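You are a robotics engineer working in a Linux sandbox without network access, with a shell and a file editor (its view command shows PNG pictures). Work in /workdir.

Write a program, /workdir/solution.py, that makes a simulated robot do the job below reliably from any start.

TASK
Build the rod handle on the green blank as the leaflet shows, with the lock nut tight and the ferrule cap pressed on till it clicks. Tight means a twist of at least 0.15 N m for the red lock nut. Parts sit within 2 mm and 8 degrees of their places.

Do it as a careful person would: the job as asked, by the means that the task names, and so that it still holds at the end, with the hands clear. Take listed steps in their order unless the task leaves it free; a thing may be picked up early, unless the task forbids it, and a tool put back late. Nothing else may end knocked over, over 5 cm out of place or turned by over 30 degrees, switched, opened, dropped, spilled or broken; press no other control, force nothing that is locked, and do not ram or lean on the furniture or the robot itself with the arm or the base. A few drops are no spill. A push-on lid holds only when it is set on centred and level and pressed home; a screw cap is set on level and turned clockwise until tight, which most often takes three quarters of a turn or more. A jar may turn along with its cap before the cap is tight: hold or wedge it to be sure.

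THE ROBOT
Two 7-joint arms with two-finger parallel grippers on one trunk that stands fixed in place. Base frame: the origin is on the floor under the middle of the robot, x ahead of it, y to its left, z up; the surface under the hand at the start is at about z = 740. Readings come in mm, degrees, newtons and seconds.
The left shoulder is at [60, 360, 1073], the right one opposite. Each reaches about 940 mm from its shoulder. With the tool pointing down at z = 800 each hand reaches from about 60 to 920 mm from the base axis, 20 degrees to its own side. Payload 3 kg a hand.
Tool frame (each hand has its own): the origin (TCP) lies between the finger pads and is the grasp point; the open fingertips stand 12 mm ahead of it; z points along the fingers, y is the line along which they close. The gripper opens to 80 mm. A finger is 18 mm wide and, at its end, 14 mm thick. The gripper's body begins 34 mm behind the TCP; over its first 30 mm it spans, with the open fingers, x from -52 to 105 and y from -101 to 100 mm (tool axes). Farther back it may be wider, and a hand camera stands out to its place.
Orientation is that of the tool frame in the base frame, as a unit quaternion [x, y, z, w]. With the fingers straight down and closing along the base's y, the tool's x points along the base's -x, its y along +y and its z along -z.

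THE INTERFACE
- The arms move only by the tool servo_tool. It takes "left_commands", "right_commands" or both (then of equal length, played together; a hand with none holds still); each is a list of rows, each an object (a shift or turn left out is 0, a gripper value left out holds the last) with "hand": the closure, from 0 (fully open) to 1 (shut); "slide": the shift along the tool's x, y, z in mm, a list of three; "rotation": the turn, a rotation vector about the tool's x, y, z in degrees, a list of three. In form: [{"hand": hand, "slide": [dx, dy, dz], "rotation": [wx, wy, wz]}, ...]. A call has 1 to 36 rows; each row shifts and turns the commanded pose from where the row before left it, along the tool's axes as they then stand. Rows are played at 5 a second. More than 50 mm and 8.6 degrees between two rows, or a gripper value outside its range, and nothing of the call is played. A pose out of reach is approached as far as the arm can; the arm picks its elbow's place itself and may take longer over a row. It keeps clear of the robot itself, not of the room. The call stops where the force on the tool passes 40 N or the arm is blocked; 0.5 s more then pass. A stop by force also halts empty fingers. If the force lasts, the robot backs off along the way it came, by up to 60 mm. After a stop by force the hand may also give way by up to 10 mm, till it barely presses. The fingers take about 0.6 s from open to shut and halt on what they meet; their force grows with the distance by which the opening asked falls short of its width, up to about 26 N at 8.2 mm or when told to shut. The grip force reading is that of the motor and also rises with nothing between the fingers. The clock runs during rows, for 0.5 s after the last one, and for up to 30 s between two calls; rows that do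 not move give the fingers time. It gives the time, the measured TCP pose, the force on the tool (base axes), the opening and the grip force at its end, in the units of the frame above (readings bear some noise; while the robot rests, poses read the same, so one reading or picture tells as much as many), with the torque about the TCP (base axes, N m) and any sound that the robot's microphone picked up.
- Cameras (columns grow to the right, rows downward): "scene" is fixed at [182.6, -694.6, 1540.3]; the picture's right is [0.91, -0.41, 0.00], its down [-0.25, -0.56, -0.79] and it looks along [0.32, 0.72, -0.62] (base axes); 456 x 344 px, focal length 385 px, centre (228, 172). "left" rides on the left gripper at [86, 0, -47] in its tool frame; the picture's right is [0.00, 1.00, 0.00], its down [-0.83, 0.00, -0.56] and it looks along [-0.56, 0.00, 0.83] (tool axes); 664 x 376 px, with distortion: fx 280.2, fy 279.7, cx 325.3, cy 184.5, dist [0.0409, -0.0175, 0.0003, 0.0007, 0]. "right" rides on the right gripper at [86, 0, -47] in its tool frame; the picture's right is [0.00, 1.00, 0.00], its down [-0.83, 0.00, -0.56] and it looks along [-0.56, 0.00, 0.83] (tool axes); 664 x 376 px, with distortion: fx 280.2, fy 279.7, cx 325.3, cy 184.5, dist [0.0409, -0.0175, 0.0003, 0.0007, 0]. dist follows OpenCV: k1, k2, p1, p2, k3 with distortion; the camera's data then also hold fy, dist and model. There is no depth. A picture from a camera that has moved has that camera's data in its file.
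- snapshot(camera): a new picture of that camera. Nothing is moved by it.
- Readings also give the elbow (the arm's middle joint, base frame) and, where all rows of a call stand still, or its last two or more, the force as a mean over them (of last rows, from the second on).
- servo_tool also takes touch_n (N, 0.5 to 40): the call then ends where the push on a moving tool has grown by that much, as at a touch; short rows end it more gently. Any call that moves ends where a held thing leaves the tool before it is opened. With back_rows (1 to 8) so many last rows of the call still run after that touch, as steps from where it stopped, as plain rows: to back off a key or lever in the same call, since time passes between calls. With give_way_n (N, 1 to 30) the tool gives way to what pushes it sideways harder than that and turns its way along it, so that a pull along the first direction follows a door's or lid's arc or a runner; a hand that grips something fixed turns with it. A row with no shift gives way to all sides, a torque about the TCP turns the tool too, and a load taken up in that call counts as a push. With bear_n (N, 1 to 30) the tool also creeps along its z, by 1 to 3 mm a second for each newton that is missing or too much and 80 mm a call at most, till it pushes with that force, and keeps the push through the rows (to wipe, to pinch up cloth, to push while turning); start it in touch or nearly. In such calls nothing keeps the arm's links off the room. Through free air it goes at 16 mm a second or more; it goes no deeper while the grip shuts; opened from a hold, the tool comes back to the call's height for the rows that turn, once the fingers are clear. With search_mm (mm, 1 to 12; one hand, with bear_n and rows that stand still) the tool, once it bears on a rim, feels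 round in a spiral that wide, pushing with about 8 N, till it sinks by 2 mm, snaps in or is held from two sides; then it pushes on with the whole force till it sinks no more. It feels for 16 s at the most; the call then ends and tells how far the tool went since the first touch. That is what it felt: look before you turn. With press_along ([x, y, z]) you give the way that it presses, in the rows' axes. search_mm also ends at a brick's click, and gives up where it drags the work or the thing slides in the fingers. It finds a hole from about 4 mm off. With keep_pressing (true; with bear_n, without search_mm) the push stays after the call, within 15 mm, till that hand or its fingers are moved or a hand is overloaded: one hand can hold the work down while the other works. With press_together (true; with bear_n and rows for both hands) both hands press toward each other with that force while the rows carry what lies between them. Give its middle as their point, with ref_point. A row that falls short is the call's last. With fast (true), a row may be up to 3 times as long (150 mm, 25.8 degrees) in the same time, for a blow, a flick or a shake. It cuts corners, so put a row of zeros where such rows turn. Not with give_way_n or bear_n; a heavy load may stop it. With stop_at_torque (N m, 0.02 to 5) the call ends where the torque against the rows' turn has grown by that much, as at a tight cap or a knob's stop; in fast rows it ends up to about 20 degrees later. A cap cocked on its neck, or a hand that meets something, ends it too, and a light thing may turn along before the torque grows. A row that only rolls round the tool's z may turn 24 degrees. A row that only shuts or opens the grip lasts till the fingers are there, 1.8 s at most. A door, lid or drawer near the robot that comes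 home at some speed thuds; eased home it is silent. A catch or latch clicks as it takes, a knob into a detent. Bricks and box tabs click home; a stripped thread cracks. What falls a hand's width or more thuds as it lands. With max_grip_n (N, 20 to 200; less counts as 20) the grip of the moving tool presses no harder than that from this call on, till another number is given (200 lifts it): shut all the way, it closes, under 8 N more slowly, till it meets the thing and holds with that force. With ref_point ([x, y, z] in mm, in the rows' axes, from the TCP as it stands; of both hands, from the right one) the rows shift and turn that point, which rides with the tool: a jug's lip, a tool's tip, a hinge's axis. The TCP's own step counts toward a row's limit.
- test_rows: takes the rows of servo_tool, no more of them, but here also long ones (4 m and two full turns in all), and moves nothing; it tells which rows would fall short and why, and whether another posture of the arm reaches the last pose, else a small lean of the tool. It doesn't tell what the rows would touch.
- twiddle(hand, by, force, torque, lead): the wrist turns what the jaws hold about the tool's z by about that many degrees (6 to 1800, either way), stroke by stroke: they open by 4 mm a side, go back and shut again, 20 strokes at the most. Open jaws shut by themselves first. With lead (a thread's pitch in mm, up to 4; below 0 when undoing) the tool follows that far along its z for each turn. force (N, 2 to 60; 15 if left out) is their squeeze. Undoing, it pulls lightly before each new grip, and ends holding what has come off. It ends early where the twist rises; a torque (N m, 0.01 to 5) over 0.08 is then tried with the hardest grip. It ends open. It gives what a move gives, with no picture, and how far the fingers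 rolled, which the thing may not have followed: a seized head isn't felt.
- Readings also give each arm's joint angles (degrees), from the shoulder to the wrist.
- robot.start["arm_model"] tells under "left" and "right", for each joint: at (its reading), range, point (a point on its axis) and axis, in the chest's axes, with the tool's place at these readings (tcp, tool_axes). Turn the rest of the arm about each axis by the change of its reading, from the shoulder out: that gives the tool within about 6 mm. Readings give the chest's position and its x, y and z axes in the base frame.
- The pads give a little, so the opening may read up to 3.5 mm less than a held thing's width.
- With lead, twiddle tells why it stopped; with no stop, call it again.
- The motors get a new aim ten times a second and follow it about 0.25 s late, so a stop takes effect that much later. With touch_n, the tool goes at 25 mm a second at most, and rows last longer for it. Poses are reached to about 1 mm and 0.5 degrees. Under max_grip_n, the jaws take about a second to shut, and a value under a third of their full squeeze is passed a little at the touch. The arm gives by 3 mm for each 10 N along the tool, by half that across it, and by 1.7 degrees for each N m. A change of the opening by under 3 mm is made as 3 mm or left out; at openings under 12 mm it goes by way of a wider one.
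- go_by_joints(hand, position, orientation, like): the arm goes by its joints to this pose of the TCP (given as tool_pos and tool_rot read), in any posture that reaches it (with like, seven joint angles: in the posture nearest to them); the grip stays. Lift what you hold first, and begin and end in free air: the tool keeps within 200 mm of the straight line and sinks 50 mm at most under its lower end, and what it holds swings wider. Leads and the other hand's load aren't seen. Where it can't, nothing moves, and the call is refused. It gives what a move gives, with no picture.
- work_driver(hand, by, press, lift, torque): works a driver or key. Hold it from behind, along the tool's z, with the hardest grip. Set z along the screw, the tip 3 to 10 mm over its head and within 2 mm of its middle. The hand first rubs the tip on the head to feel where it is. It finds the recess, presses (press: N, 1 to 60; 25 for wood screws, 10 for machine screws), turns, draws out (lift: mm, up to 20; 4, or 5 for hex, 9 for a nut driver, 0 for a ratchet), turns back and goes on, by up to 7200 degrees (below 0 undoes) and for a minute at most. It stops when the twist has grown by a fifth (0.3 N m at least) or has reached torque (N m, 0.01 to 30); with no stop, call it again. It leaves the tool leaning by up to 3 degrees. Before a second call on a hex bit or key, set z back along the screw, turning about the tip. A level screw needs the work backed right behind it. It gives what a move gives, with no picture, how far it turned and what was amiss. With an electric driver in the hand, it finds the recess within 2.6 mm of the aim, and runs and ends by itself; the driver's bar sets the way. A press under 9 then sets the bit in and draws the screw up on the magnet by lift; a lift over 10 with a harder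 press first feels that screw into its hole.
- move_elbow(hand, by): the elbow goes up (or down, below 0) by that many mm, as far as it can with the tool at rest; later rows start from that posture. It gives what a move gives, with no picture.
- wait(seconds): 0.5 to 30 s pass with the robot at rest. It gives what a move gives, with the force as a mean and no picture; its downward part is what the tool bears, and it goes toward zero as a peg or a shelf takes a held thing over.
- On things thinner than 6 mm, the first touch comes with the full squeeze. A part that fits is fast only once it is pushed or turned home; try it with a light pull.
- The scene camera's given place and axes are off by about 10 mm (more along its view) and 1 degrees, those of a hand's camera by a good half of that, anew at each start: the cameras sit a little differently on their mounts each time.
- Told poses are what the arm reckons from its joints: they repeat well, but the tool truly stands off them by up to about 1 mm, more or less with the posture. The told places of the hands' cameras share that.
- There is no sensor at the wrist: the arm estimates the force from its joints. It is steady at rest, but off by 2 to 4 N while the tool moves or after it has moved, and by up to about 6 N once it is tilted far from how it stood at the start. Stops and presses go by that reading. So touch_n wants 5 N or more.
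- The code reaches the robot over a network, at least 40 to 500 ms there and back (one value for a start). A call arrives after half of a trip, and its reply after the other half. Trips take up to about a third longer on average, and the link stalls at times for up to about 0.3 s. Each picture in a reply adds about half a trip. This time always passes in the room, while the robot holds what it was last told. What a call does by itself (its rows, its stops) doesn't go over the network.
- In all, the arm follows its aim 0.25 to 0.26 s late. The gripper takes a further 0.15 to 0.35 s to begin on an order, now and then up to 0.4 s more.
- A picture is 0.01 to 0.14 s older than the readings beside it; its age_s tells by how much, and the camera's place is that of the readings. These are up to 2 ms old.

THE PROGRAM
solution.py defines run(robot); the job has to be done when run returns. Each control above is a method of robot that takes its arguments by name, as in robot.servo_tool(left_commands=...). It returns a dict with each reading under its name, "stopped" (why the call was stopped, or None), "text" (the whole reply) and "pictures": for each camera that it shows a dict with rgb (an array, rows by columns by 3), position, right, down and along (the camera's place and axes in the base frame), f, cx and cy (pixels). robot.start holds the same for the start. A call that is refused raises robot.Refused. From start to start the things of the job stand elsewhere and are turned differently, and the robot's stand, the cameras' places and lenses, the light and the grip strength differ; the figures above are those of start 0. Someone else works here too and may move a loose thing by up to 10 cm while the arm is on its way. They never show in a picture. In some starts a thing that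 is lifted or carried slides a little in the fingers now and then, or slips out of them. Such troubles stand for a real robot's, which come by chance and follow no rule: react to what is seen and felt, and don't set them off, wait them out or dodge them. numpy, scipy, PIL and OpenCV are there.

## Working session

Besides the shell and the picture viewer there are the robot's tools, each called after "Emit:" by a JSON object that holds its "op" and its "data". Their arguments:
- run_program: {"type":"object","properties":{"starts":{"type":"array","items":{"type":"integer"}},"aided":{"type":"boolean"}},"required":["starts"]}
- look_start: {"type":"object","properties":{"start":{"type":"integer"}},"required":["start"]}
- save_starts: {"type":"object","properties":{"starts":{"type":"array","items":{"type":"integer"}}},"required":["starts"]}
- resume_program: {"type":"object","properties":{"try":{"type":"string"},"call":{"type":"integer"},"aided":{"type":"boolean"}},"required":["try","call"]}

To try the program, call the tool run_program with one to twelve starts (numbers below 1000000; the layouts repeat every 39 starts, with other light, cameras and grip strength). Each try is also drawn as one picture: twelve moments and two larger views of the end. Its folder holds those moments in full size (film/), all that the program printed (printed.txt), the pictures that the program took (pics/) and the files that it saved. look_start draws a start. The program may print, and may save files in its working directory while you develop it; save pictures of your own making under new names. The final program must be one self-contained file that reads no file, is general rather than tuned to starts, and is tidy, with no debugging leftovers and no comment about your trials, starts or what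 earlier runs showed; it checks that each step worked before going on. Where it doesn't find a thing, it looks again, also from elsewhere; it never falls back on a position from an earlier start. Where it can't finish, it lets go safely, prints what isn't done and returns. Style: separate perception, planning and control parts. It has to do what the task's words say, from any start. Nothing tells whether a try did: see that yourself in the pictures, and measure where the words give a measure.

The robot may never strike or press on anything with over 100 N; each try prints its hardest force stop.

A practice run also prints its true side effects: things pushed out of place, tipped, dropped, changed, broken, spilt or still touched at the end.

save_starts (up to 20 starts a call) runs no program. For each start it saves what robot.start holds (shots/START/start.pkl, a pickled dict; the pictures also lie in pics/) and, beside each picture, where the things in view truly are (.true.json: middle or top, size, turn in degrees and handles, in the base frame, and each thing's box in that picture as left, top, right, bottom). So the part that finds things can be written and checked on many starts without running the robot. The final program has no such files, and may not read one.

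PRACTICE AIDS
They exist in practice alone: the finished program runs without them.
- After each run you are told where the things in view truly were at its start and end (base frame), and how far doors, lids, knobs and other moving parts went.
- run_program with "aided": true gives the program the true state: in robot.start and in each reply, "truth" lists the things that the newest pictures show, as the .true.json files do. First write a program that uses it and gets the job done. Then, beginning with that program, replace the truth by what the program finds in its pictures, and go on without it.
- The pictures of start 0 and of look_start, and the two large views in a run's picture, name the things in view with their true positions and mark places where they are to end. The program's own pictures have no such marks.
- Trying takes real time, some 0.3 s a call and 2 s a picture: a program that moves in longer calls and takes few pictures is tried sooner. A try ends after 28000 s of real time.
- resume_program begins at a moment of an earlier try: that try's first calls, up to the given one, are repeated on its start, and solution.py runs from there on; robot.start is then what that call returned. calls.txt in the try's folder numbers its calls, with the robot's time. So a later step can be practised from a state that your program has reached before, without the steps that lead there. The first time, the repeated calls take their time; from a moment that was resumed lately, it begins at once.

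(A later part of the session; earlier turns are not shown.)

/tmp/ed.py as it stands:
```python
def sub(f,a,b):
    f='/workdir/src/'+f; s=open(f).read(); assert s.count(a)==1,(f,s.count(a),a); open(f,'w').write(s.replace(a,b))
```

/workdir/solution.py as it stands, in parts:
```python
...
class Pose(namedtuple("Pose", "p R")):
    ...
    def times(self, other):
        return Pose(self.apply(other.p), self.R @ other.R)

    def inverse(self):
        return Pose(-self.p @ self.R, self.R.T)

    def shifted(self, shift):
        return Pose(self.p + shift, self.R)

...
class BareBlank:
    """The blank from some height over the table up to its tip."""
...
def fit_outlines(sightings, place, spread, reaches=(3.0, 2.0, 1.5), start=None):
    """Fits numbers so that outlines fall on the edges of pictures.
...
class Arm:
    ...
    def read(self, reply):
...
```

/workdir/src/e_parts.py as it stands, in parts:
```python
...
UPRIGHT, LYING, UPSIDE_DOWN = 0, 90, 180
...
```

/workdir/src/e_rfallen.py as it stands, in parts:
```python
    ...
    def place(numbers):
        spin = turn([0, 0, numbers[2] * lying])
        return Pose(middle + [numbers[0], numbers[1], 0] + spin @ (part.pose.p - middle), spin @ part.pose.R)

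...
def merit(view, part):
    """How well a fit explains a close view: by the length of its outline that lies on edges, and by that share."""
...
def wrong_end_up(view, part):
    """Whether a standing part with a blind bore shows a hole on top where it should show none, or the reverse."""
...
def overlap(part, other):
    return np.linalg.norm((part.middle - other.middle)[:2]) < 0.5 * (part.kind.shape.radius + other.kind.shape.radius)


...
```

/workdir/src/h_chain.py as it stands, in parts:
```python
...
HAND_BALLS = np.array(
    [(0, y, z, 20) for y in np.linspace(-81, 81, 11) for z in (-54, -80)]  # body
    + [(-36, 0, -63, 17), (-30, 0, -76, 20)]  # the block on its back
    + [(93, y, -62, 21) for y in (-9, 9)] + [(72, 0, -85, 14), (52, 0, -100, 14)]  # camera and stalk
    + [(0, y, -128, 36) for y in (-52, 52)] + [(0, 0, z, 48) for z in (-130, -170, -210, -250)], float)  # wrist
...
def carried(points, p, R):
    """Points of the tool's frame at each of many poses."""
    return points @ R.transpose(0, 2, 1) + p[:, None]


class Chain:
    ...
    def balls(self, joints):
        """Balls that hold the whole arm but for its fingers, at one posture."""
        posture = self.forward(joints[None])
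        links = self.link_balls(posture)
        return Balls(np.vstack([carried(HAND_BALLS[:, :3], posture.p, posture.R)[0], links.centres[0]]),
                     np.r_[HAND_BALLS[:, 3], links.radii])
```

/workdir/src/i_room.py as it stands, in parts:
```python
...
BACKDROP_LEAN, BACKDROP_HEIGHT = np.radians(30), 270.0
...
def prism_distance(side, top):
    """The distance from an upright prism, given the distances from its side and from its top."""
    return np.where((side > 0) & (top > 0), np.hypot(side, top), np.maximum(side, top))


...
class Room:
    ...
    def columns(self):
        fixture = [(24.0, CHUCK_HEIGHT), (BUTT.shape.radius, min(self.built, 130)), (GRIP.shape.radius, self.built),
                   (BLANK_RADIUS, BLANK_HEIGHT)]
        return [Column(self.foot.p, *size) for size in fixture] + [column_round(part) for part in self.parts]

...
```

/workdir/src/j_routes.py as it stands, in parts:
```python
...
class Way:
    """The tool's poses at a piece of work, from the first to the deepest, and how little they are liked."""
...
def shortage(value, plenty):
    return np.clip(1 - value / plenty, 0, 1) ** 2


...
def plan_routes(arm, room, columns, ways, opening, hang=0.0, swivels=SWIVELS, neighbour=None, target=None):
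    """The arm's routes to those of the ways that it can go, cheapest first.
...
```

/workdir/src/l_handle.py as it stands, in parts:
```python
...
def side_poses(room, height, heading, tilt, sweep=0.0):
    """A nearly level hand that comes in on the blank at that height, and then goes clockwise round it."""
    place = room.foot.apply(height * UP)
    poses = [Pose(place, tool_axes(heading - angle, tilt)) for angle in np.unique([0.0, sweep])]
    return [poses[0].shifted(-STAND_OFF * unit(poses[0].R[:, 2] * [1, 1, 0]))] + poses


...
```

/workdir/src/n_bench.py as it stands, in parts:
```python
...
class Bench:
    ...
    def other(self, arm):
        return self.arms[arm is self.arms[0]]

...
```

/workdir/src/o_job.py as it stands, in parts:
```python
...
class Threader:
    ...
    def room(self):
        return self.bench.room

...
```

```bash
cd /workdir && for spec in e_parts.py:90,96 e_rfallen.py:97,106 e_rfallen.py:170,190 f_held.py:22,32 h_chain.py:12,20 i_room.py:54,62 j_routes.py:36,100 k_plans.py:30,38 l_handle.py:20,46 n_bench.py:88,92 o_job.py:99,103 o_job.py:195,199; do f=${spec%%:*}; r=${spec##*:}; echo "--- $f $r"; sed -n ${r}p src/$f; done
```

```text
--- e_parts.py 90,96
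    views = [view for view in views if shows_part(view, kind, pose)]
    if not views:
        return Part(kind, pose, 0.0)
    shift, support = fit_outlines([(view, kind.shape) for view in views],
                                  lambda n, view, _: view.pose.inverse().times(pose.shifted([n[0], n[1], 0])), [3, 3], reaches)
    pose = pose.shifted([*shift, 0])
    scores = sorted(np.sqrt(share) * colour_score(view, kind, pose) for view, share in zip(views, support))
--- e_rfallen.py 97,106

def measure_closely(view, part, foot, doubt):
    """A part that the view shows from near by, fitted anew; it keeps its attitude unless another fits by that factor better."""
    trials = attitude_trials([view], part.kind, ground_at(foot, part.middle), shift_grid(10, 1.0))
    fits = [fit_resting([view], trial)[0] for trial in telling_trials(trials)]
    merits = [merit(view, fit) * (doubt if fit.attitude == part.attitude else 1.0) * (0.5 if wrong_end_up(view, fit) else 1.0)
              for fit in fits]
    return fits[np.argmax(merits)].directed_like(part)


--- e_rfallen.py 170,190


def likeliest(finds, wanted, absent):
    """The likeliest finds, no more than are wanted; those count less that were not there on a closer look."""
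    finds = [replace(find, score=find.score * 0.7 ** sum(other.kind is find.kind and overlap(find, other) for other in absent))
             for find in finds]
    parts = []
    for find in sorted(finds, key=lambda find: -find.score):
        more_wanted = sum(part.kind is find.kind for part in parts) < wanted.count(find.kind)
        if more_wanted and find.score > FAINT_SCORE and not any(overlap(find, part) for part in parts):
            parts.append(find)
    return parts


def find_parts(views, wanted, foot, region, absent):
    """The loose parts of the wanted kinds; where standing ones are lacking, fallen ones are looked for in the region."""
    finds = find_standing(views, [kind for kind in KINDS if kind in wanted])
    known = [part for part in likeliest(finds, wanted, absent) if part.score > SURE_SCORE]
    for kind in lacking(wanted, known):
        finds += find_fallen(views, kind, known, foot, region)
    return likeliest(finds, wanted, absent)
--- f_held.py 22,32

def measure_tip(view, foot, bare_from):
    """The blank's tip as this view places it."""
    def place(numbers):
        return foot.shifted([numbers[0], numbers[1], 0])

    numbers, _ = fit_outlines([(view, BareBlank(bare_from))], lambda n, *_: view.pose.inverse().times(place(n)), [0.7, 0.7])
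    return place(numbers).apply(BLANK_HEIGHT * UP)


def threaded_score(view, kind, pose):
--- h_chain.py 12,20
    [(0, y, z, 20) for y in np.linspace(-81, 81, 11) for z in (-54, -80)]  # body
    + [(-36, 0, -63, 17), (-30, 0, -76, 20)]  # the block on its back
    + [(93, y, -62, 21) for y in (-9, 9)] + [(72, 0, -85, 14), (52, 0, -100, 14)]  # camera and stalk
    + [(0, y, -128, 36) for y in (-52, 52)] + [(0, 0, z, 48) for z in (-130, -170, -210, -250)], float)  # wrist
FOREARM_BALLS = np.array([(0, 0, 52), (0, 40, 52), (0, 80, 50), (50, 78, 45), (100, 75, 40), (150, 50, 48), (200, 20, 55),
                          (290, 0, 62)], float)


def finger_points(opening):
--- i_room.py 54,62
        """How far points are from the plate, the backdrop and the columns."""
        x, y, height = np.moveaxis((points - TABLE_Z * UP).astype(np.float32), -1, 0)
        outside = np.abs(self.foot.local(points)[..., :2]) - PLATE.half
        gap = prism_distance(prism_distance(outside[..., 0], outside[..., 1]), height - PLATE.height)
        row = np.clip((x - np.tan(BACKDROP_LEAN) * height - MAP_X[0]) / MAP_STEP + 0.5, 0, len(MAP_X) - 1).astype(int)
        column = np.clip((y - MAP_Y[0]) / MAP_STEP + 0.5, 0, len(MAP_Y) - 1).astype(int)
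        gap = np.minimum(gap, prism_distance(np.cos(BACKDROP_LEAN) * self.backdrop[row, column] - 2, height - BACKDROP_HEIGHT))
        for place, radius, top in columns:
            if height.min() < top + 100:
--- j_routes.py 36,100


def poses_between(first, second, step=35.0, angle=15.0):
    """Steps from many poses to as many others, the latter included."""
    turns = Rotation.from_matrix(first.R.transpose(0, 2, 1) @ second.R).as_rotvec()
    count = max(np.linalg.norm(second.p - first.p, axis=1).max() / step, np.degrees(np.linalg.norm(turns, axis=1).max()) / angle)
    return [Pose(first.p + share * (second.p - first.p), first.R @ Rotation.from_rotvec(share * turns).as_matrix())
            for share in np.linspace(0, 1, int(count) + 2)[1:]]


def plan_routes(arm, room, columns, ways, opening, hang=0.0, swivels=SWIVELS, neighbour=None, target=None):
    """The arm's routes to those of the ways that it can go, cheapest first.

    hang: how far a held part reaches below the TCP; neighbour: the other arm's balls, if it isn't parked;
    target: a point that the hand's camera has to see on the way.
    """
    if not ways:
        return []
    chain = arm.chain
    work = [Pose(*map(np.array, zip(*poses))) for poses in zip(*(way.poses for way in ways))]
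    p, R = work[0]
    lowest = np.minimum((carried(HAND_BALLS[:, :3], p, R)[..., 2] - HAND_BALLS[:, 3]).min(axis=1), p[:, 2] - max(hang, 15))
    rise = np.maximum(room.tip[2] + TRAVEL_CLEARANCE - lowest, 0)[:, None] * UP
    stretch = np.maximum(chain.stretch(*work[-1]), EASY_STRETCH)
    descent = [Pose(chain.drawn_in(p + rise, R), R), Pose(chain.drawn_in(p + 0.7 * rise, R, stretch), R)]
    outward = work[::-1] + descent[::-1]
    path = outward[:1] + [pose for pair in zip(outward, outward[1:]) for pose in poses_between(*pair)]

    index, hand_gap = np.nonzero(stretch < FULL_STRETCH)[0], np.full(len(ways), np.inf)
    if target is not None:
        for p in (work[0].p, (work[0].p + 2 * work[-1].p) / 3):
            hand_gap = np.minimum(hand_gap, room.sight_leeway(p, work[0].R, target, columns))
    for p, R in path:
        if len(index):
            hand_gap[index] = np.minimum(hand_gap[index], room.hand_leeway(p[index], R[index], opening, columns))
            index = index[hand_gap[index] >= 0]
    if not len(index):
        return []
    swivel, index = np.tile(swivels, len(index)), np.repeat(index, len(swivels))
    deepest = joints = chain.solve(path[0].p[index], path[0].R[index], swivel)[0]
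    slack = arm_gap = np.full(len(index), np.inf)
    for p, R in path:
        before = joints
        joints, miss = chain.follow(joints, p[index], R[index])
        slack = np.minimum(slack, chain.slack(joints))
        arm_gap = np.minimum(arm_gap, room.arm_leeway(chain, joints, neighbour or arm.neighbour, columns))
        good = (miss < 1) & (slack >= LEAST_SLACK) & (arm_gap >= 0) & (np.abs(joints - before).max(axis=1) < 35)
        index, deepest, joints, slack, arm_gap = (values[good] for values in (index, deepest, joints, slack, arm_gap))
        if not len(index):
            return []
    failures = sum((np.linalg.norm(work[-1].p - p, axis=1) < 15) & (np.linalg.norm(work[-1].R - R, axis=(1, 2)) < 0.6)
                   for p, R in room.failures)
    costs = ((np.array([way.cost for way in ways]) + 6 * failures)[index] + 6 * shortage(hand_gap[index], 15) + 5 * shortage(arm_gap, 30)
             + 3 * shortage(slack, 25) + np.abs(deepest[:, 2]) / 70 + np.abs(joints - arm.joints).max(axis=1) / 150)
    return [Route(arm, joints[k], [Pose(pose.p[index[k]], pose.R[index[k]]) for pose in descent], ways[index[k]].poses,
                  deepest[k], opening, min(hand_gap[index[k]], arm_gap[k]), costs[k]) for k in np.argsort(costs)]


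def swing_is_clear(route, room, neighbour=None, start=None):
    """Whether the arm touches nothing as it goes by its joints to the route's top, from that posture or the parked one."""
    arm, columns = route.arm, room.columns()
    joints = np.linspace(arm.parked_joints if start is None else start, route.joints, 25)
    _, _, p, R = arm.chain.forward(joints)
    return min(room.hand_leeway(p, R, FULL_OPENING, columns).min(),
               room.arm_leeway(arm.chain, joints, neighbour or arm.neighbour, columns).min() + 4) >= 0
--- k_plans.py 30,38

def plan_grips(arm, room, part, search):
    """Routes that end with the open fingers on both sides of a part, across its axis, cheapest first."""
    kind, (x, y, _) = part.kind, part.pose.R[:, 2]
    along = {UPRIGHT: kind.hold, LYING: min(kind.hold, kind.shape.height - 4), UPSIDE_DOWN: kind.shape.height - kind.hold}
    point = part.pose.apply(along[part.attitude] * UP)
    ground = part.pose.apply(kind.shape.hull)[:, 2].min()
    yaws = np.degrees(np.arctan2(y, x)) + np.array([0, 180]) if part.attitude == LYING else search.yaws
    ways = []
--- l_handle.py 20,46
    return [poses[0].shifted(-STAND_OFF * unit(poses[0].R[:, 2] * [1, 1, 0]))] + poses


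def plan_side_grips(arms, room, height):
    """Routes that end with the open fingers of a nearly level hand on both sides of the blank, cheapest first."""
    ways = [Way(side_poses(room, height, heading, tilt), cost) for heading in HEADINGS for tilt, cost in ((-80, 0.0), (-72, 1.0))]
    return cheapest_first(route for arm in arms for route in plan_routes(arm, room, room.columns(), ways, 46.0))


def plan_nut_holds(arms, room, seat_height, nut_height):
    """Pairs of a route for the hand that holds the reel seat and routes for the one that turns the nut."""
    turns = [Way(side_poses(room, nut_height, heading, tilt, sweep), cost + (60 - sweep) / 8)
             for heading in HEADINGS for tilt, cost in ((-80, 0.0), (-72, 0.5)) for sweep in (60.0, 40.0)]
    pairs = []
    for holder, turner in (arms, arms[::-1]):
        holds = []
        for hold in plan_side_grips([holder], room, seat_height):
            if len(holds) < 5 and all(hold.work[-1].distance(other.work[-1])[1] > 15 for other in holds):
                holds.append(hold)
        for hold in holds:
            routes = plan_routes(turner, room, room.columns(), turns, 42.0, neighbour=holder.chain.balls(hold.work_joints))
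            pairs += [(hold, routes)] if routes else []
    return sorted(pairs, key=lambda pair: pair[0].cost + pair[1][0].cost)


def plan_pressing(arms, room, top):
    """Routes that end with the shut fingertips just over the point, cheapest first."""
--- n_bench.py 88,92

    def calibrate(self, arm, views, plate):
        """Looks down on the blank from three sides, fits the camera's mount and the blank's foot, and says if they fit."""
        over = arm.chain.within_reach(Pose(plate.p * [1, 1, 0] + (TABLE_Z + BLANK_HEIGHT + 40) * UP, FINGERS_DOWN)).p
        poses = [Pose(over, tool_axes(arm.chain.bearing(over) + yaw)) for yaw in (-70, 0, 70)]
--- o_job.py 99,103

    def set_down(self, *attitudes):
        """Sets the held part on a free spot, in the first of the attitudes that the arm can manage, and gives it back."""
        hold, arm = self.hold, self.hold.arm
        plans = (plan_setting_down(arm, self.room, hold.kind, hold.pose, attitude) for attitude in attitudes)
--- o_job.py 195,199

    def sits(self, kind):
        """Whether a part of that kind is at its place on the blank; one that is too high or too low is put right first."""
        for _ in range(4):
            looks = self.bench.inspect(self.room.resting_height(kind))
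```

```bash
cd /workdir && cat > /tmp/w.py <<'EOF'
import sys; sys.path.insert(0,'/tmp')
from ed import sub
sub('e_parts.py','''    shift, support = fit_outlines([(view, kind.shape) for view in views],
                                  lambda n, view, _: view.pose.inverse().times(pose.shifted([n[0], n[1], 0])), [3, 3], reaches)
''','''    shift, support = fit_outlines([(view, kind.shape) for view in views],
                                  lambda n, view, _: view.pose.inverse().times(pose.shifted([n[0], n[1], 0])),
                                  [3, 3], reaches)
''')
sub('e_rfallen.py','''    """A part that the view shows from near by, fitted anew; it keeps its attitude unless another fits by that factor better."""''',
'''    """A part seen from near by, fitted anew; it keeps its attitude unless another fits better by the factor doubt."""''')
sub('e_rfallen.py','''    merits = [merit(view, fit) * (doubt if fit.attitude == part.attitude else 1.0) * (0.5 if wrong_end_up(view, fit) else 1.0)
              for fit in fits]
''','''    merits = [merit(view, fit) * (doubt if fit.attitude == part.attitude else 1.0)
              * (0.5 if wrong_end_up(view, fit) else 1.0) for fit in fits]
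''')
sub('e_rfallen.py','''    finds = [replace(find, score=find.score * 0.7 ** sum(other.kind is find.kind and overlap(find, other) for other in absent))
             for find in finds]
''','''    misses = [sum(other.kind is find.kind and overlap(find, other) for other in absent) for find in finds]
    finds = [replace(find, score=find.score * 0.7 ** count) for find, count in zip(finds, misses)]
''')
sub('e_rfallen.py','''"""The loose parts of the wanted kinds; where standing ones are lacking, fallen ones are looked for in the region."""''',
'''"""The loose parts of the wanted kinds; where standing ones are lacking, fallen ones are sought in the region."""''')
sub('f_held.py','''    numbers, _ = fit_outlines([(view, BareBlank(bare_from))], lambda n, *_: view.pose.inverse().times(place(n)), [0.7, 0.7])
''','''    sightings = [(view, BareBlank(bare_from))]
    numbers, _ = fit_outlines(sightings, lambda n, *_: view.pose.inverse().times(place(n)), [0.7, 0.7])
''')
sub('h_chain.py','''FOREARM_BALLS = np.array([(0, 0, 52), (0, 40, 52), (0, 80, 50), (50, 78, 45), (100, 75, 40), (150, 50, 48), (200, 20, 55),
                          (290, 0, 62)], float)''','''FOREARM_BALLS = np.array([(0, 0, 52), (0, 40, 52), (0, 80, 50), (50, 78, 45), (100, 75, 40), (150, 50, 48),
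                          (200, 20, 55), (290, 0, 62)], float)''')
sub('i_room.py','''        gap = np.minimum(gap, prism_distance(np.cos(BACKDROP_LEAN) * self.backdrop[row, column] - 2, height - BACKDROP_HEIGHT))
''','''        before_backdrop = np.cos(BACKDROP_LEAN) * self.backdrop[row, column] - 2
        gap = np.minimum(gap, prism_distance(before_backdrop, height - BACKDROP_HEIGHT))
''')
sub('j_routes.py','''    count = max(np.linalg.norm(second.p - first.p, axis=1).max() / step, np.degrees(np.linalg.norm(turns, axis=1).max()) / angle)
''','''    count = max(np.linalg.norm(second.p - first.p, axis=1).max() / step,
                np.degrees(np.linalg.norm(turns, axis=1).max()) / angle)
''')
sub('j_routes.py','''    lowest = np.minimum((carried(HAND_BALLS[:, :3], p, R)[..., 2] - HAND_BALLS[:, 3]).min(axis=1), p[:, 2] - max(hang, 15))
''','''    underside = (carried(HAND_BALLS[:, :3], p, R)[..., 2] - HAND_BALLS[:, 3]).min(axis=1)
    lowest = np.minimum(underside, p[:, 2] - max(hang, 15))
''')
sub('j_routes.py','''    costs = ((np.array([way.cost for way in ways]) + 6 * failures)[index] + 6 * shortage(hand_gap[index], 15) + 5 * shortage(arm_gap, 30)
             + 3 * shortage(slack, 25) + np.abs(deepest[:, 2]) / 70 + np.abs(joints - arm.joints).max(axis=1) / 150)
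''','''    tightness = 6 * shortage(hand_gap[index], 15) + 5 * shortage(arm_gap, 30) + 3 * shortage(slack, 25)
    effort = np.abs(deepest[:, 2]) / 70 + np.abs(joints - arm.joints).max(axis=1) / 150
    costs = (np.array([way.cost for way in ways]) + 6 * failures)[index] + tightness + effort
''')
sub('j_routes.py','''"""Whether the arm touches nothing as it goes by its joints to the route's top, from that posture or the parked one."""''',
'''"""Whether the arm touches nothing as it swings to the route's top, from that posture or the parked one."""''')
sub('k_plans.py','''    along = {UPRIGHT: kind.hold, LYING: min(kind.hold, kind.shape.height - 4), UPSIDE_DOWN: kind.shape.height - kind.hold}
''','''    height = kind.shape.height
    along = {UPRIGHT: kind.hold, LYING: min(kind.hold, height - 4), UPSIDE_DOWN: height - kind.hold}
''')
sub('l_handle.py','''    ways = [Way(side_poses(room, height, heading, tilt), cost) for heading in HEADINGS for tilt, cost in ((-80, 0.0), (-72, 1.0))]
''','''    ways = [Way(side_poses(room, height, heading, tilt), cost)
            for heading in HEADINGS for tilt, cost in ((-80, 0.0), (-72, 1.0))]
''')
sub('l_handle.py','''            routes = plan_routes(turner, room, room.columns(), turns, 42.0, neighbour=holder.chain.balls(hold.work_joints))
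''','''            neighbour = holder.chain.balls(hold.work_joints)
            routes = plan_routes(turner, room, room.columns(), turns, 42.0, neighbour=neighbour)
''')
sub('n_bench.py','''"""Looks down on the blank from three sides, fits the camera's mount and the blank's foot, and says if they fit."""''',
'''"""Looks down on the blank from three sides and fits the camera's mount and the blank's foot; True if so."""''')
sub('o_job.py','''"""Sets the held part on a free spot, in the first of the attitudes that the arm can manage, and gives it back."""''',
'''"""Sets the held part on a free spot, in the first of the attitudes that the arm can manage; returns it."""''')
sub('o_job.py','''"""Whether a part of that kind is at its place on the blank; one that is too high or too low is put right first."""''',
'''"""Whether a part of that kind is at its place on the blank; one too high or too low is put right first."""''')
EOF
python3 /tmp/w.py && python3 dev/final.py && python3 -c "import ast;ast.parse(open('solution.py').read())" && sed -n 88,112p src/n_bench.py
```

```text
unused ['_', '__doc__', '__init__', 'run']
undefined []
unused in outline {'eye'}
2167 lines; over 120: 0

    def calibrate(self, arm, views, plate):
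        """Looks down on the blank from three sides and fits the camera's mount and the blank's foot; True if so."""
        over = arm.chain.within_reach(Pose(plate.p * [1, 1, 0] + (TABLE_Z + BLANK_HEIGHT + 40) * UP, FINGERS_DOWN)).p
        poses = [Pose(over, tool_axes(arm.chain.bearing(over) + yaw)) for yaw in (-70, 0, 70)]
        arm.way_out = [poses[-1].toward(arm.parked, 0.2).shifted(25 * UP)]
        arm.move(poses[0].shifted(30 * UP))
        close_views = []
        for pose in poses:
            arm.move(pose, rest=4)
            close_views.append(arm.look())
        arm.park()
        arm.mount, self.feet[arm], support = calibrate(views + close_views, plate)
        note(arm.side, (arm.mount.p - arm.told_mount.p), self.feet[arm].p, np.round(100 * support.mean(axis=0)))
        return support.mean(axis=0).min() > CALIBRATION_SUPPORT

    def set_up(self):
        """Looks the table over from all places, and finds the blank, the cameras' true places and the backdrop."""
        self.first_surveys = [self.survey(stations) for stations in SURVEYS]
        for views in self.first_surveys[:3]:
            plate, score = max(map(find_plate, all_views(views)), key=lambda found: found[1])
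            note("plate", score)
            if score > PLATE_SCORE and all([self.calibrate(arm, views[arm], plate) for arm in self.arms]):
                left, right = (self.feet[arm] for arm in self.arms)
                if left.distance(right)[0] < 4:
```

Emit:
{"op": "run_program", "data": {"starts": [100,104], "aided": false}}

```text
start 100: the program ran to its end; ended at 912 s after 452 calls; force stops 0; side effects: none; picture: runs/031_start100/film.png
truly, at the start (base frame, mm): rubber butt ring middle [530.0, -329.0, 749.0], turned 40.0 degrees; pale cork ring middle [649.0, -195.0, 746.0], turned -85.0 degrees; dark cork ring middle [693.0, 67.0, 746.0], turned 48.0 degrees; pale cork ring middle [705.0, 6.0, 746.0], turned -71.0 degrees; pale cork ring middle [570.0, 59.0, 746.0], turned 67.0 degrees; dark cork ring middle [560.0, 174.0, 746.0], turned -169.0 degrees; pale cork ring middle [677.0, 224.0, 746.0], turned -13.0 degrees; gold trim ring middle [486.0, 151.0, 744.0], turned 113.0 degrees; reel seat middle [403.0, -243.0, 777.0], turned 175.0 degrees; sliding hood middle [612.0, -260.0, 747.0], turned -131.0 degrees; tapered fore grip middle [454.0, -141.0, 757.0], turned -137.0 degrees; winding check middle [692.0, -306.0, 744.0], turned -119.0 degrees; red lock nut middle [726.0, -256.0, 746.0], turned -85.0 degrees; yellow ferrule cap middle [742.0, -183.0, 749.0], turned 168.0 degrees
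truly, at the end (base frame, mm): rubber butt ring middle [615.0, -80.0, 775.0], turned 108.0 degrees; pale cork ring middle [615.0, -80.0, 790.0], turned -71.0 degrees; dark cork ring middle [615.0, -80.0, 841.0], turned 48.0 degrees; pale cork ring middle [615.0, -80.0, 853.0], turned -102.0 degrees; pale cork ring middle [615.0, -80.0, 815.0], turned 54.0 degrees; dark cork ring middle [615.0, -80.0, 803.0], turned -162.0 degrees; pale cork ring middle [615.0, -80.0, 828.0], turned -59.0 degrees; gold trim ring middle [615.0, -80.0, 864.0], turned 143.0 degrees; reel seat middle [615.0, -80.0, 905.0], turned -137.0 degrees; sliding hood middle [615.0, -80.0, 916.0], turned 66.0 degrees; tapered fore grip middle [615.0, -80.0, 959.0], turned -107.0 degrees; winding check middle [615.0, -80.0, 980.0], turned -119.0 degrees; red lock nut middle [615.0, -80.0, 929.0], turned -81.0 degrees; yellow ferrule cap middle [615.0, -80.0, 1008.0], turned -163.0 degrees
Putting on the yellow ferrule cap: the yellow ferrule cap was no longer there.
The handle is built, the lock nut is tight and the cap has clicked.

start 104: the program ran to its end; ended at 1062 s after 442 calls; force stops 0; side effects: none; picture: runs/031_start104/film.png
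truly, at the start (base frame, mm): rubber butt ring middle [613.0, 262.0, 749.0], turned 125.0 degrees; pale cork ring middle [374.0, 263.0, 746.0], turned 152.0 degrees; dark cork ring middle [469.0, 230.0, 746.0], turned -165.0 degrees; pale cork ring middle [703.0, -10.0, 746.0], turned 15.0 degrees; pale cork ring middle [473.0, 310.0, 746.0], turned -6.0 degrees; dark cork ring middle [500.0, 165.0, 746.0], turned 86.0 degrees; pale cork ring middle [788.0, 5.0, 746.0], turned 98.0 degrees; gold trim ring middle [545.0, 235.0, 744.0], turned -84.0 degrees; reel seat middle [535.0, 83.0, 777.0], turned 135.0 degrees; sliding hood middle [498.0, -37.0, 747.0], turned 170.0 degrees; tapered fore grip middle [711.0, 241.0, 757.0], turned -45.0 degrees; winding check middle [624.0, -106.0, 744.0], turned 133.0 degrees; red lock nut middle [510.0, -182.0, 746.0], turned -102.0 degrees; yellow ferrule cap middle [699.0, 76.0, 749.0], turned 80.0 degrees; leaflet middle [887.0, 352.0, 873.0], turned -85.0 degrees
truly, at the end (base frame, mm): rubber butt ring middle [615.0, 70.0, 775.0], turned 95.0 degrees; pale cork ring middle [615.0, 70.0, 828.0], turned -179.0 degrees; dark cork ring middle [615.0, 70.0, 841.0], turned -142.0 degrees; pale cork ring middle [615.0, 70.0, 815.0], turned 45.0 degrees; pale cork ring middle [615.0, 70.0, 790.0], turned 10.0 degrees; dark cork ring middle [615.0, 70.0, 803.0], turned 109.0 degrees; pale cork ring middle [615.0, 70.0, 853.0], turned 128.0 degrees; gold trim ring middle [615.0, 70.0, 864.0], turned -116.0 degrees; reel seat middle [615.0, 70.0, 905.0], turned 87.0 degrees; sliding hood middle [614.0, 70.0, 916.0], turned -18.0 degrees; tapered fore grip middle [615.0, 70.0, 959.0], turned -52.0 degrees; winding check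 middle [615.0, 70.0, 980.0], turned 111.0 degrees; red lock nut middle [615.0, 70.0, 929.0], turned -137.0 degrees; yellow ferrule cap middle [615.0, 70.0, 1008.0], turned 140.0 degrees
The handle is built, the lock nut is tight and the cap has clicked.
```

```bash
cd /workdir && ls runs | tail -5 && cat runs/031_start100/printed.txt runs/031_start104/printed.txt; ls runs/031_start100; tail -30 runs/031_start100/calls.txt | cut -c1-200
```

```text
030_start72
030_start74
030_start77
031_start100
031_start104
Putting on the yellow ferrule cap: the yellow ferrule cap was no longer there.
The handle is built, the lock nut is tight and the cap has clicked.
The handle is built, the lock nut is tight and the cap has clicked.
calls.txt
film
film.png
pics
printed.txt
solution.py
423 861.5 s servo_tool
424 861.5 s snapshot
425 861.6 s snapshot
426 865.1 s servo_tool
427 869.0 s go_by_joints
428 873.4 s servo_tool
429 873.5 s snapshot
430 874.5 s servo_tool
431 877.0 s servo_tool
432 877.1 s snapshot
433 879.1 s servo_tool
434 881.1 s servo_tool
435 883.9 s servo_tool
436 886.1 s go_by_joints
437 889.2 s servo_tool
438 889.3 s snapshot
439 891.1 s servo_tool
440 892.9 s servo_tool
441 894.9 s servo_tool
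442 896.5 s servo_tool
443 897.5 s go_by_joints
444 899.5 s servo_tool
445 899.6 s snapshot
446 901.0 s servo_tool
447 902.0 s go_by_joints
448 903.9 s servo_tool
449 905.7 s servo_tool
450 908.3 s servo_tool
451 909.5 s servo_tool
452 911.8 s go_by_joints
```

View /workdir/runs/031_start100/film.png

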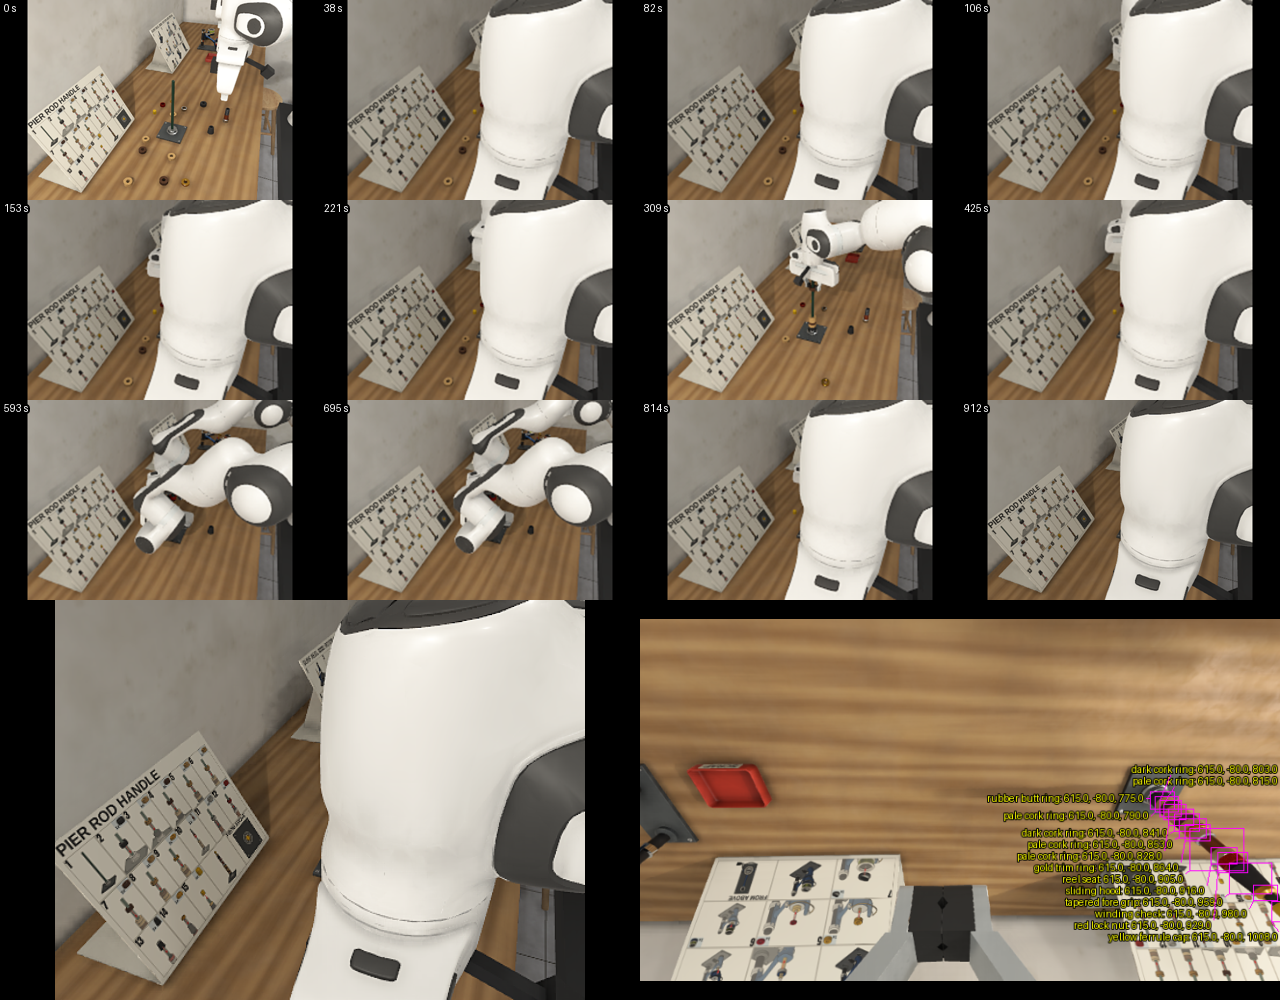

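Emit:
{"op": "run_program", "data": {"starts": [110,111,114,123], "aided": false}}

```text
start 110: the program ran to its end; ended at 1157 s after 535 calls; force stops 0; side effects: none; picture: runs/032_start110/film.png
truly, at the start (base frame, mm): rubber butt ring middle [656.0, 115.0, 749.0], turned 170.0 degrees; pale cork ring middle [853.0, 318.0, 746.0], turned 173.0 degrees; dark cork ring middle [789.0, -121.0, 746.0], turned 76.0 degrees; pale cork ring middle [843.0, 217.0, 746.0], turned 103.0 degrees; pale cork ring middle [640.0, 280.0, 746.0], turned -25.0 degrees; dark cork ring middle [548.0, 324.0, 746.0], turned -81.0 degrees; pale cork ring middle [870.0, 91.0, 746.0], turned 44.0 degrees; gold trim ring middle [729.0, 205.0, 744.0], turned 74.0 degrees; reel seat middle [520.0, -14.0, 777.0], turned 17.0 degrees; sliding hood middle [691.0, -251.0, 747.0], turned 146.0 degrees; tapered fore grip middle [707.0, -133.0, 757.0], turned -72.0 degrees; winding check middle [836.0, -3.0, 744.0], turned 105.0 degrees; red lock nut middle [594.0, -14.0, 746.0], turned -15.0 degrees; yellow ferrule cap middle [724.0, 154.0, 749.0], turned 150.0 degrees
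truly, at the end (base frame, mm): rubber butt ring middle [715.0, 21.0, 775.0], turned 26.0 degrees; pale cork ring middle [715.0, 20.0, 815.0], turned 125.0 degrees; dark cork ring middle [715.0, 20.0, 841.0], turned 83.0 degrees; pale cork ring middle [715.0, 20.0, 828.0], turned 77.0 degrees; pale cork ring middle [715.0, 20.0, 790.0], turned -82.0 degrees; dark cork ring middle [715.0, 20.0, 803.0], turned -51.0 degrees; pale cork ring middle [715.0, 20.0, 853.0], turned 44.0 degrees; gold trim ring middle [715.0, 21.0, 864.0], turned 74.0 degrees; reel seat middle [715.0, 21.0, 905.0], turned -23.0 degrees; sliding hood middle [715.0, 21.0, 916.0], turned 116.0 degrees; tapered fore grip middle [715.0, 20.0, 959.0], turned -87.0 degrees; winding check middle [715.0, 20.0, 980.0], turned 135.0 degrees; red lock nut middle [715.0, 21.0, 929.0], turned -55.0 degrees; yellow ferrule cap middle [715.0, 20.0, 1008.0], turned 135.0 degrees
Putting on the rubber butt ring: the rubber butt ring was no longer there.
Putting on the rubber butt ring: the left arm was stopped on its way up: stopped in row 11 (left hand): the held thing left the tool; the commanded pose is now the measured one.
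The handle is built, the lock nut is tight and the cap has clicked.

start 111: the program ran to its end; ended at 962 s after 439 calls; force stops 0; side effects: none; picture: runs/032_start111/film.png
truly, at the start (base frame, mm): rubber butt ring middle [664.0, 251.0, 749.0], turned -57.0 degrees; pale cork ring middle [493.0, -212.0, 746.0], turned 85.0 degrees; dark cork ring middle [723.0, 61.0, 746.0], turned 123.0 degrees; pale cork ring middle [599.0, 132.0, 746.0], turned 27.0 degrees; pale cork ring middle [536.0, -31.0, 746.0], turned -109.0 degrees; dark cork ring middle [806.0, 96.0, 746.0], turned -56.0 degrees; pale cork ring middle [736.0, 176.0, 746.0], turned 92.0 degrees; gold trim ring middle [646.0, -265.0, 744.0], turned 140.0 degrees; reel seat middle [837.0, -85.0, 777.0], turned -13.0 degrees; sliding hood middle [622.0, -379.0, 747.0], turned 33.0 degrees; tapered fore grip middle [856.0, -225.0, 757.0], turned -24.0 degrees; winding check middle [759.0, -134.0, 744.0], turned -9.0 degrees; red lock nut middle [629.0, -10.0, 746.0], turned -53.0 degrees; yellow ferrule cap middle [831.0, -159.0, 749.0], turned -67.0 degrees
truly, at the end (base frame, mm): rubber butt ring middle [665.0, -130.0, 775.0], turned -82.0 degrees; pale cork ring middle [665.0, -129.0, 790.0], turned 50.0 degrees; dark cork ring middle [666.0, -130.0, 803.0], turned 108.0 degrees; pale cork ring middle [665.0, -130.0, 828.0], turned 33.0 degrees; pale cork ring middle [665.0, -130.0, 815.0], turned -111.0 degrees; dark cork ring middle [665.0, -130.0, 841.0], turned -78.0 degrees; pale cork ring middle [665.0, -130.0, 853.0], turned 76.0 degrees; gold trim ring middle [665.0, -130.0, 864.0], turned 154.0 degrees; reel seat middle [665.0, -129.0, 905.0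], turned -67.0 degrees; sliding hood middle [665.0, -130.0, 916.0], turned 24.0 degrees; tapered fore grip middle [665.0, -129.0, 959.0], turned 22.0 degrees; winding check middle [665.0, -130.0, 980.0], turned 6.0 degrees; red lock nut middle [665.0, -129.0, 929.0], turned -92.0 degrees; yellow ferrule cap middle [665.0, -130.0, 1008.0], turned -36.0 degrees
The handle is built, the lock nut is tight and the cap has clicked.

start 114: the program ran to its end; ended at 1070 s after 502 calls; force stops 0; side effects: none; picture: runs/032_start114/film.png
truly, at the start (base frame, mm): rubber butt ring middle [555.0, -256.0, 749.0], turned 124.0 degrees; pale cork ring middle [473.0, -190.0, 746.0], turned -139.0 degrees; dark cork ring middle [563.0, 241.0, 746.0], turned -94.0 degrees; pale cork ring middle [452.0, -88.0, 746.0], turned 102.0 degrees; pale cork ring middle [601.0, 182.0, 746.0], turned -170.0 degrees; dark cork ring middle [675.0, 122.0, 746.0], turned 119.0 degrees; pale cork ring middle [770.0, -128.0, 746.0], turned -37.0 degrees; gold trim ring middle [668.0, 215.0, 744.0], turned -136.0 degrees; reel seat middle [739.0, -264.0, 777.0], turned -10.0 degrees; sliding hood middle [584.0, -403.0, 747.0], turned 85.0 degrees; tapered fore grip middle [673.0, -18.0, 757.0], turned 21.0 degrees; winding check middle [630.0, -234.0, 744.0], turned 60.0 degrees; red lock nut middle [537.0, -471.0, 746.0], turned 31.0 degrees; yellow ferrule cap middle [501.0, -291.0, 749.0], turned 87.0 degrees
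truly, at the end (base frame, mm): rubber butt ring middle [665.0, -130.0, 775.0], turned 127.0 degrees; pale cork ring middle [665.0, -130.0, 790.0], turned -168.0 degrees; dark cork ring middle [665.0, -130.0, 841.0], turned -103.0 degrees; pale cork ring middle [665.0, -129.0, 815.0], turned 125.0 degrees; pale cork ring middle [665.0, -130.0, 828.0], turned -170.0 degrees; dark cork ring middle [665.0, -130.0, 803.0], turned 72.0 degrees; pale cork ring middle [665.0, -130.0, 853.0], turned -9.0 degrees; gold trim ring middle [665.0, -130.0, 864.0], turned -124.0 degrees; reel seat middle [665.0, -130.0, 905.0], turned 14.0 degrees; sliding hood middle [666.0, -130.0, 916.0], turned 35.0 degrees; tapered fore grip middle [665.0, -130.0, 959.0], turned 21.0 degrees; winding check middle [665.0, -130.0, 980.0], turned 81.0 degrees; red lock nut middle [665.0, -130.0, 929.0], turned 69.0 degrees; yellow ferrule cap middle [665.0, -130.0, 1008.0], turned 132.0 degrees
Putting on the pale cork ring: the pale cork ring was no longer there.
Putting on the sliding hood: the right arm was stopped on its way up: stopped in row 6 (right hand): the held thing left the tool; the commanded pose is now the measured one.
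The handle is built, the lock nut is tight and the cap has clicked.

start 123: the program ran to its end; ended at 893 s after 434 calls; force stops 0; side effects: none; picture: runs/032_start123/film.png
truly, at the start (base frame, mm): rubber butt ring middle [564.0, 207.0, 749.0], turned -173.0 degrees; pale cork ring middle [639.0, -208.0, 746.0], turned 14.0 degrees; dark cork ring middle [525.0, -3.0, 746.0], turned 13.0 degrees; pale cork ring middle [668.0, 124.0, 746.0], turned -42.0 degrees; pale cork ring middle [678.0, 360.0, 746.0], turned -178.0 degrees; dark cork ring middle [733.0, 242.0, 746.0], turned -88.0 degrees; pale cork ring middle [657.0, 182.0, 746.0], turned 107.0 degrees; gold trim ring middle [458.0, -39.0, 744.0], turned -67.0 degrees; reel seat middle [506.0, -348.0, 777.0], turned -85.0 degrees; sliding hood middle [558.0, -156.0, 747.0], turned -67.0 degrees; tapered fore grip middle [740.0, 164.0, 757.0], turned -102.0 degrees; winding check middle [792.0, -40.0, 744.0], turned 73.0 degrees; red lock nut middle [580.0, 69.0, 746.0], turned -23.0 degrees; yellow ferrule cap middle [748.0, -133.0, 749.0], turned 128.0 degrees
truly, at the end (base frame, mm): rubber butt ring middle [665.0, -30.0, 775.0], turned -174.0 degrees; pale cork ring middle [665.0, -30.0, 854.0], turned 44.0 degrees; dark cork ring middle [665.0, -30.0, 841.0], turned 41.0 degrees; pale cork ring middle [665.0, -30.0, 816.0], turned -63.0 degrees; pale cork ring middle [665.0, -30.0, 828.0], turned 126.0 degrees; dark cork ring middle [665.0, -30.0, 803.0], turned -130.0 degrees; pale cork ring middle [665.0, -30.0, 790.0], turned 69.0 degrees; gold trim ring middle [665.0, -30.0, 864.0], turned -117.0 degrees; reel seat middle [665.0, -30.0, 905.0],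 turned -111.0 degrees; sliding hood middle [665.0, -30.0, 916.0], turned -120.0 degrees; tapered fore grip middle [665.0, -30.0, 959.0], turned -124.0 degrees; winding check middle [665.0, -30.0, 980.0], turned 43.0 degrees; red lock nut middle [665.0, -30.0, 929.0], turned -46.0 degrees; yellow ferrule cap middle [665.0, -30.0, 1008.0], turned 158.0 degrees
The handle is built, the lock nut is tight and the cap has clicked.
```

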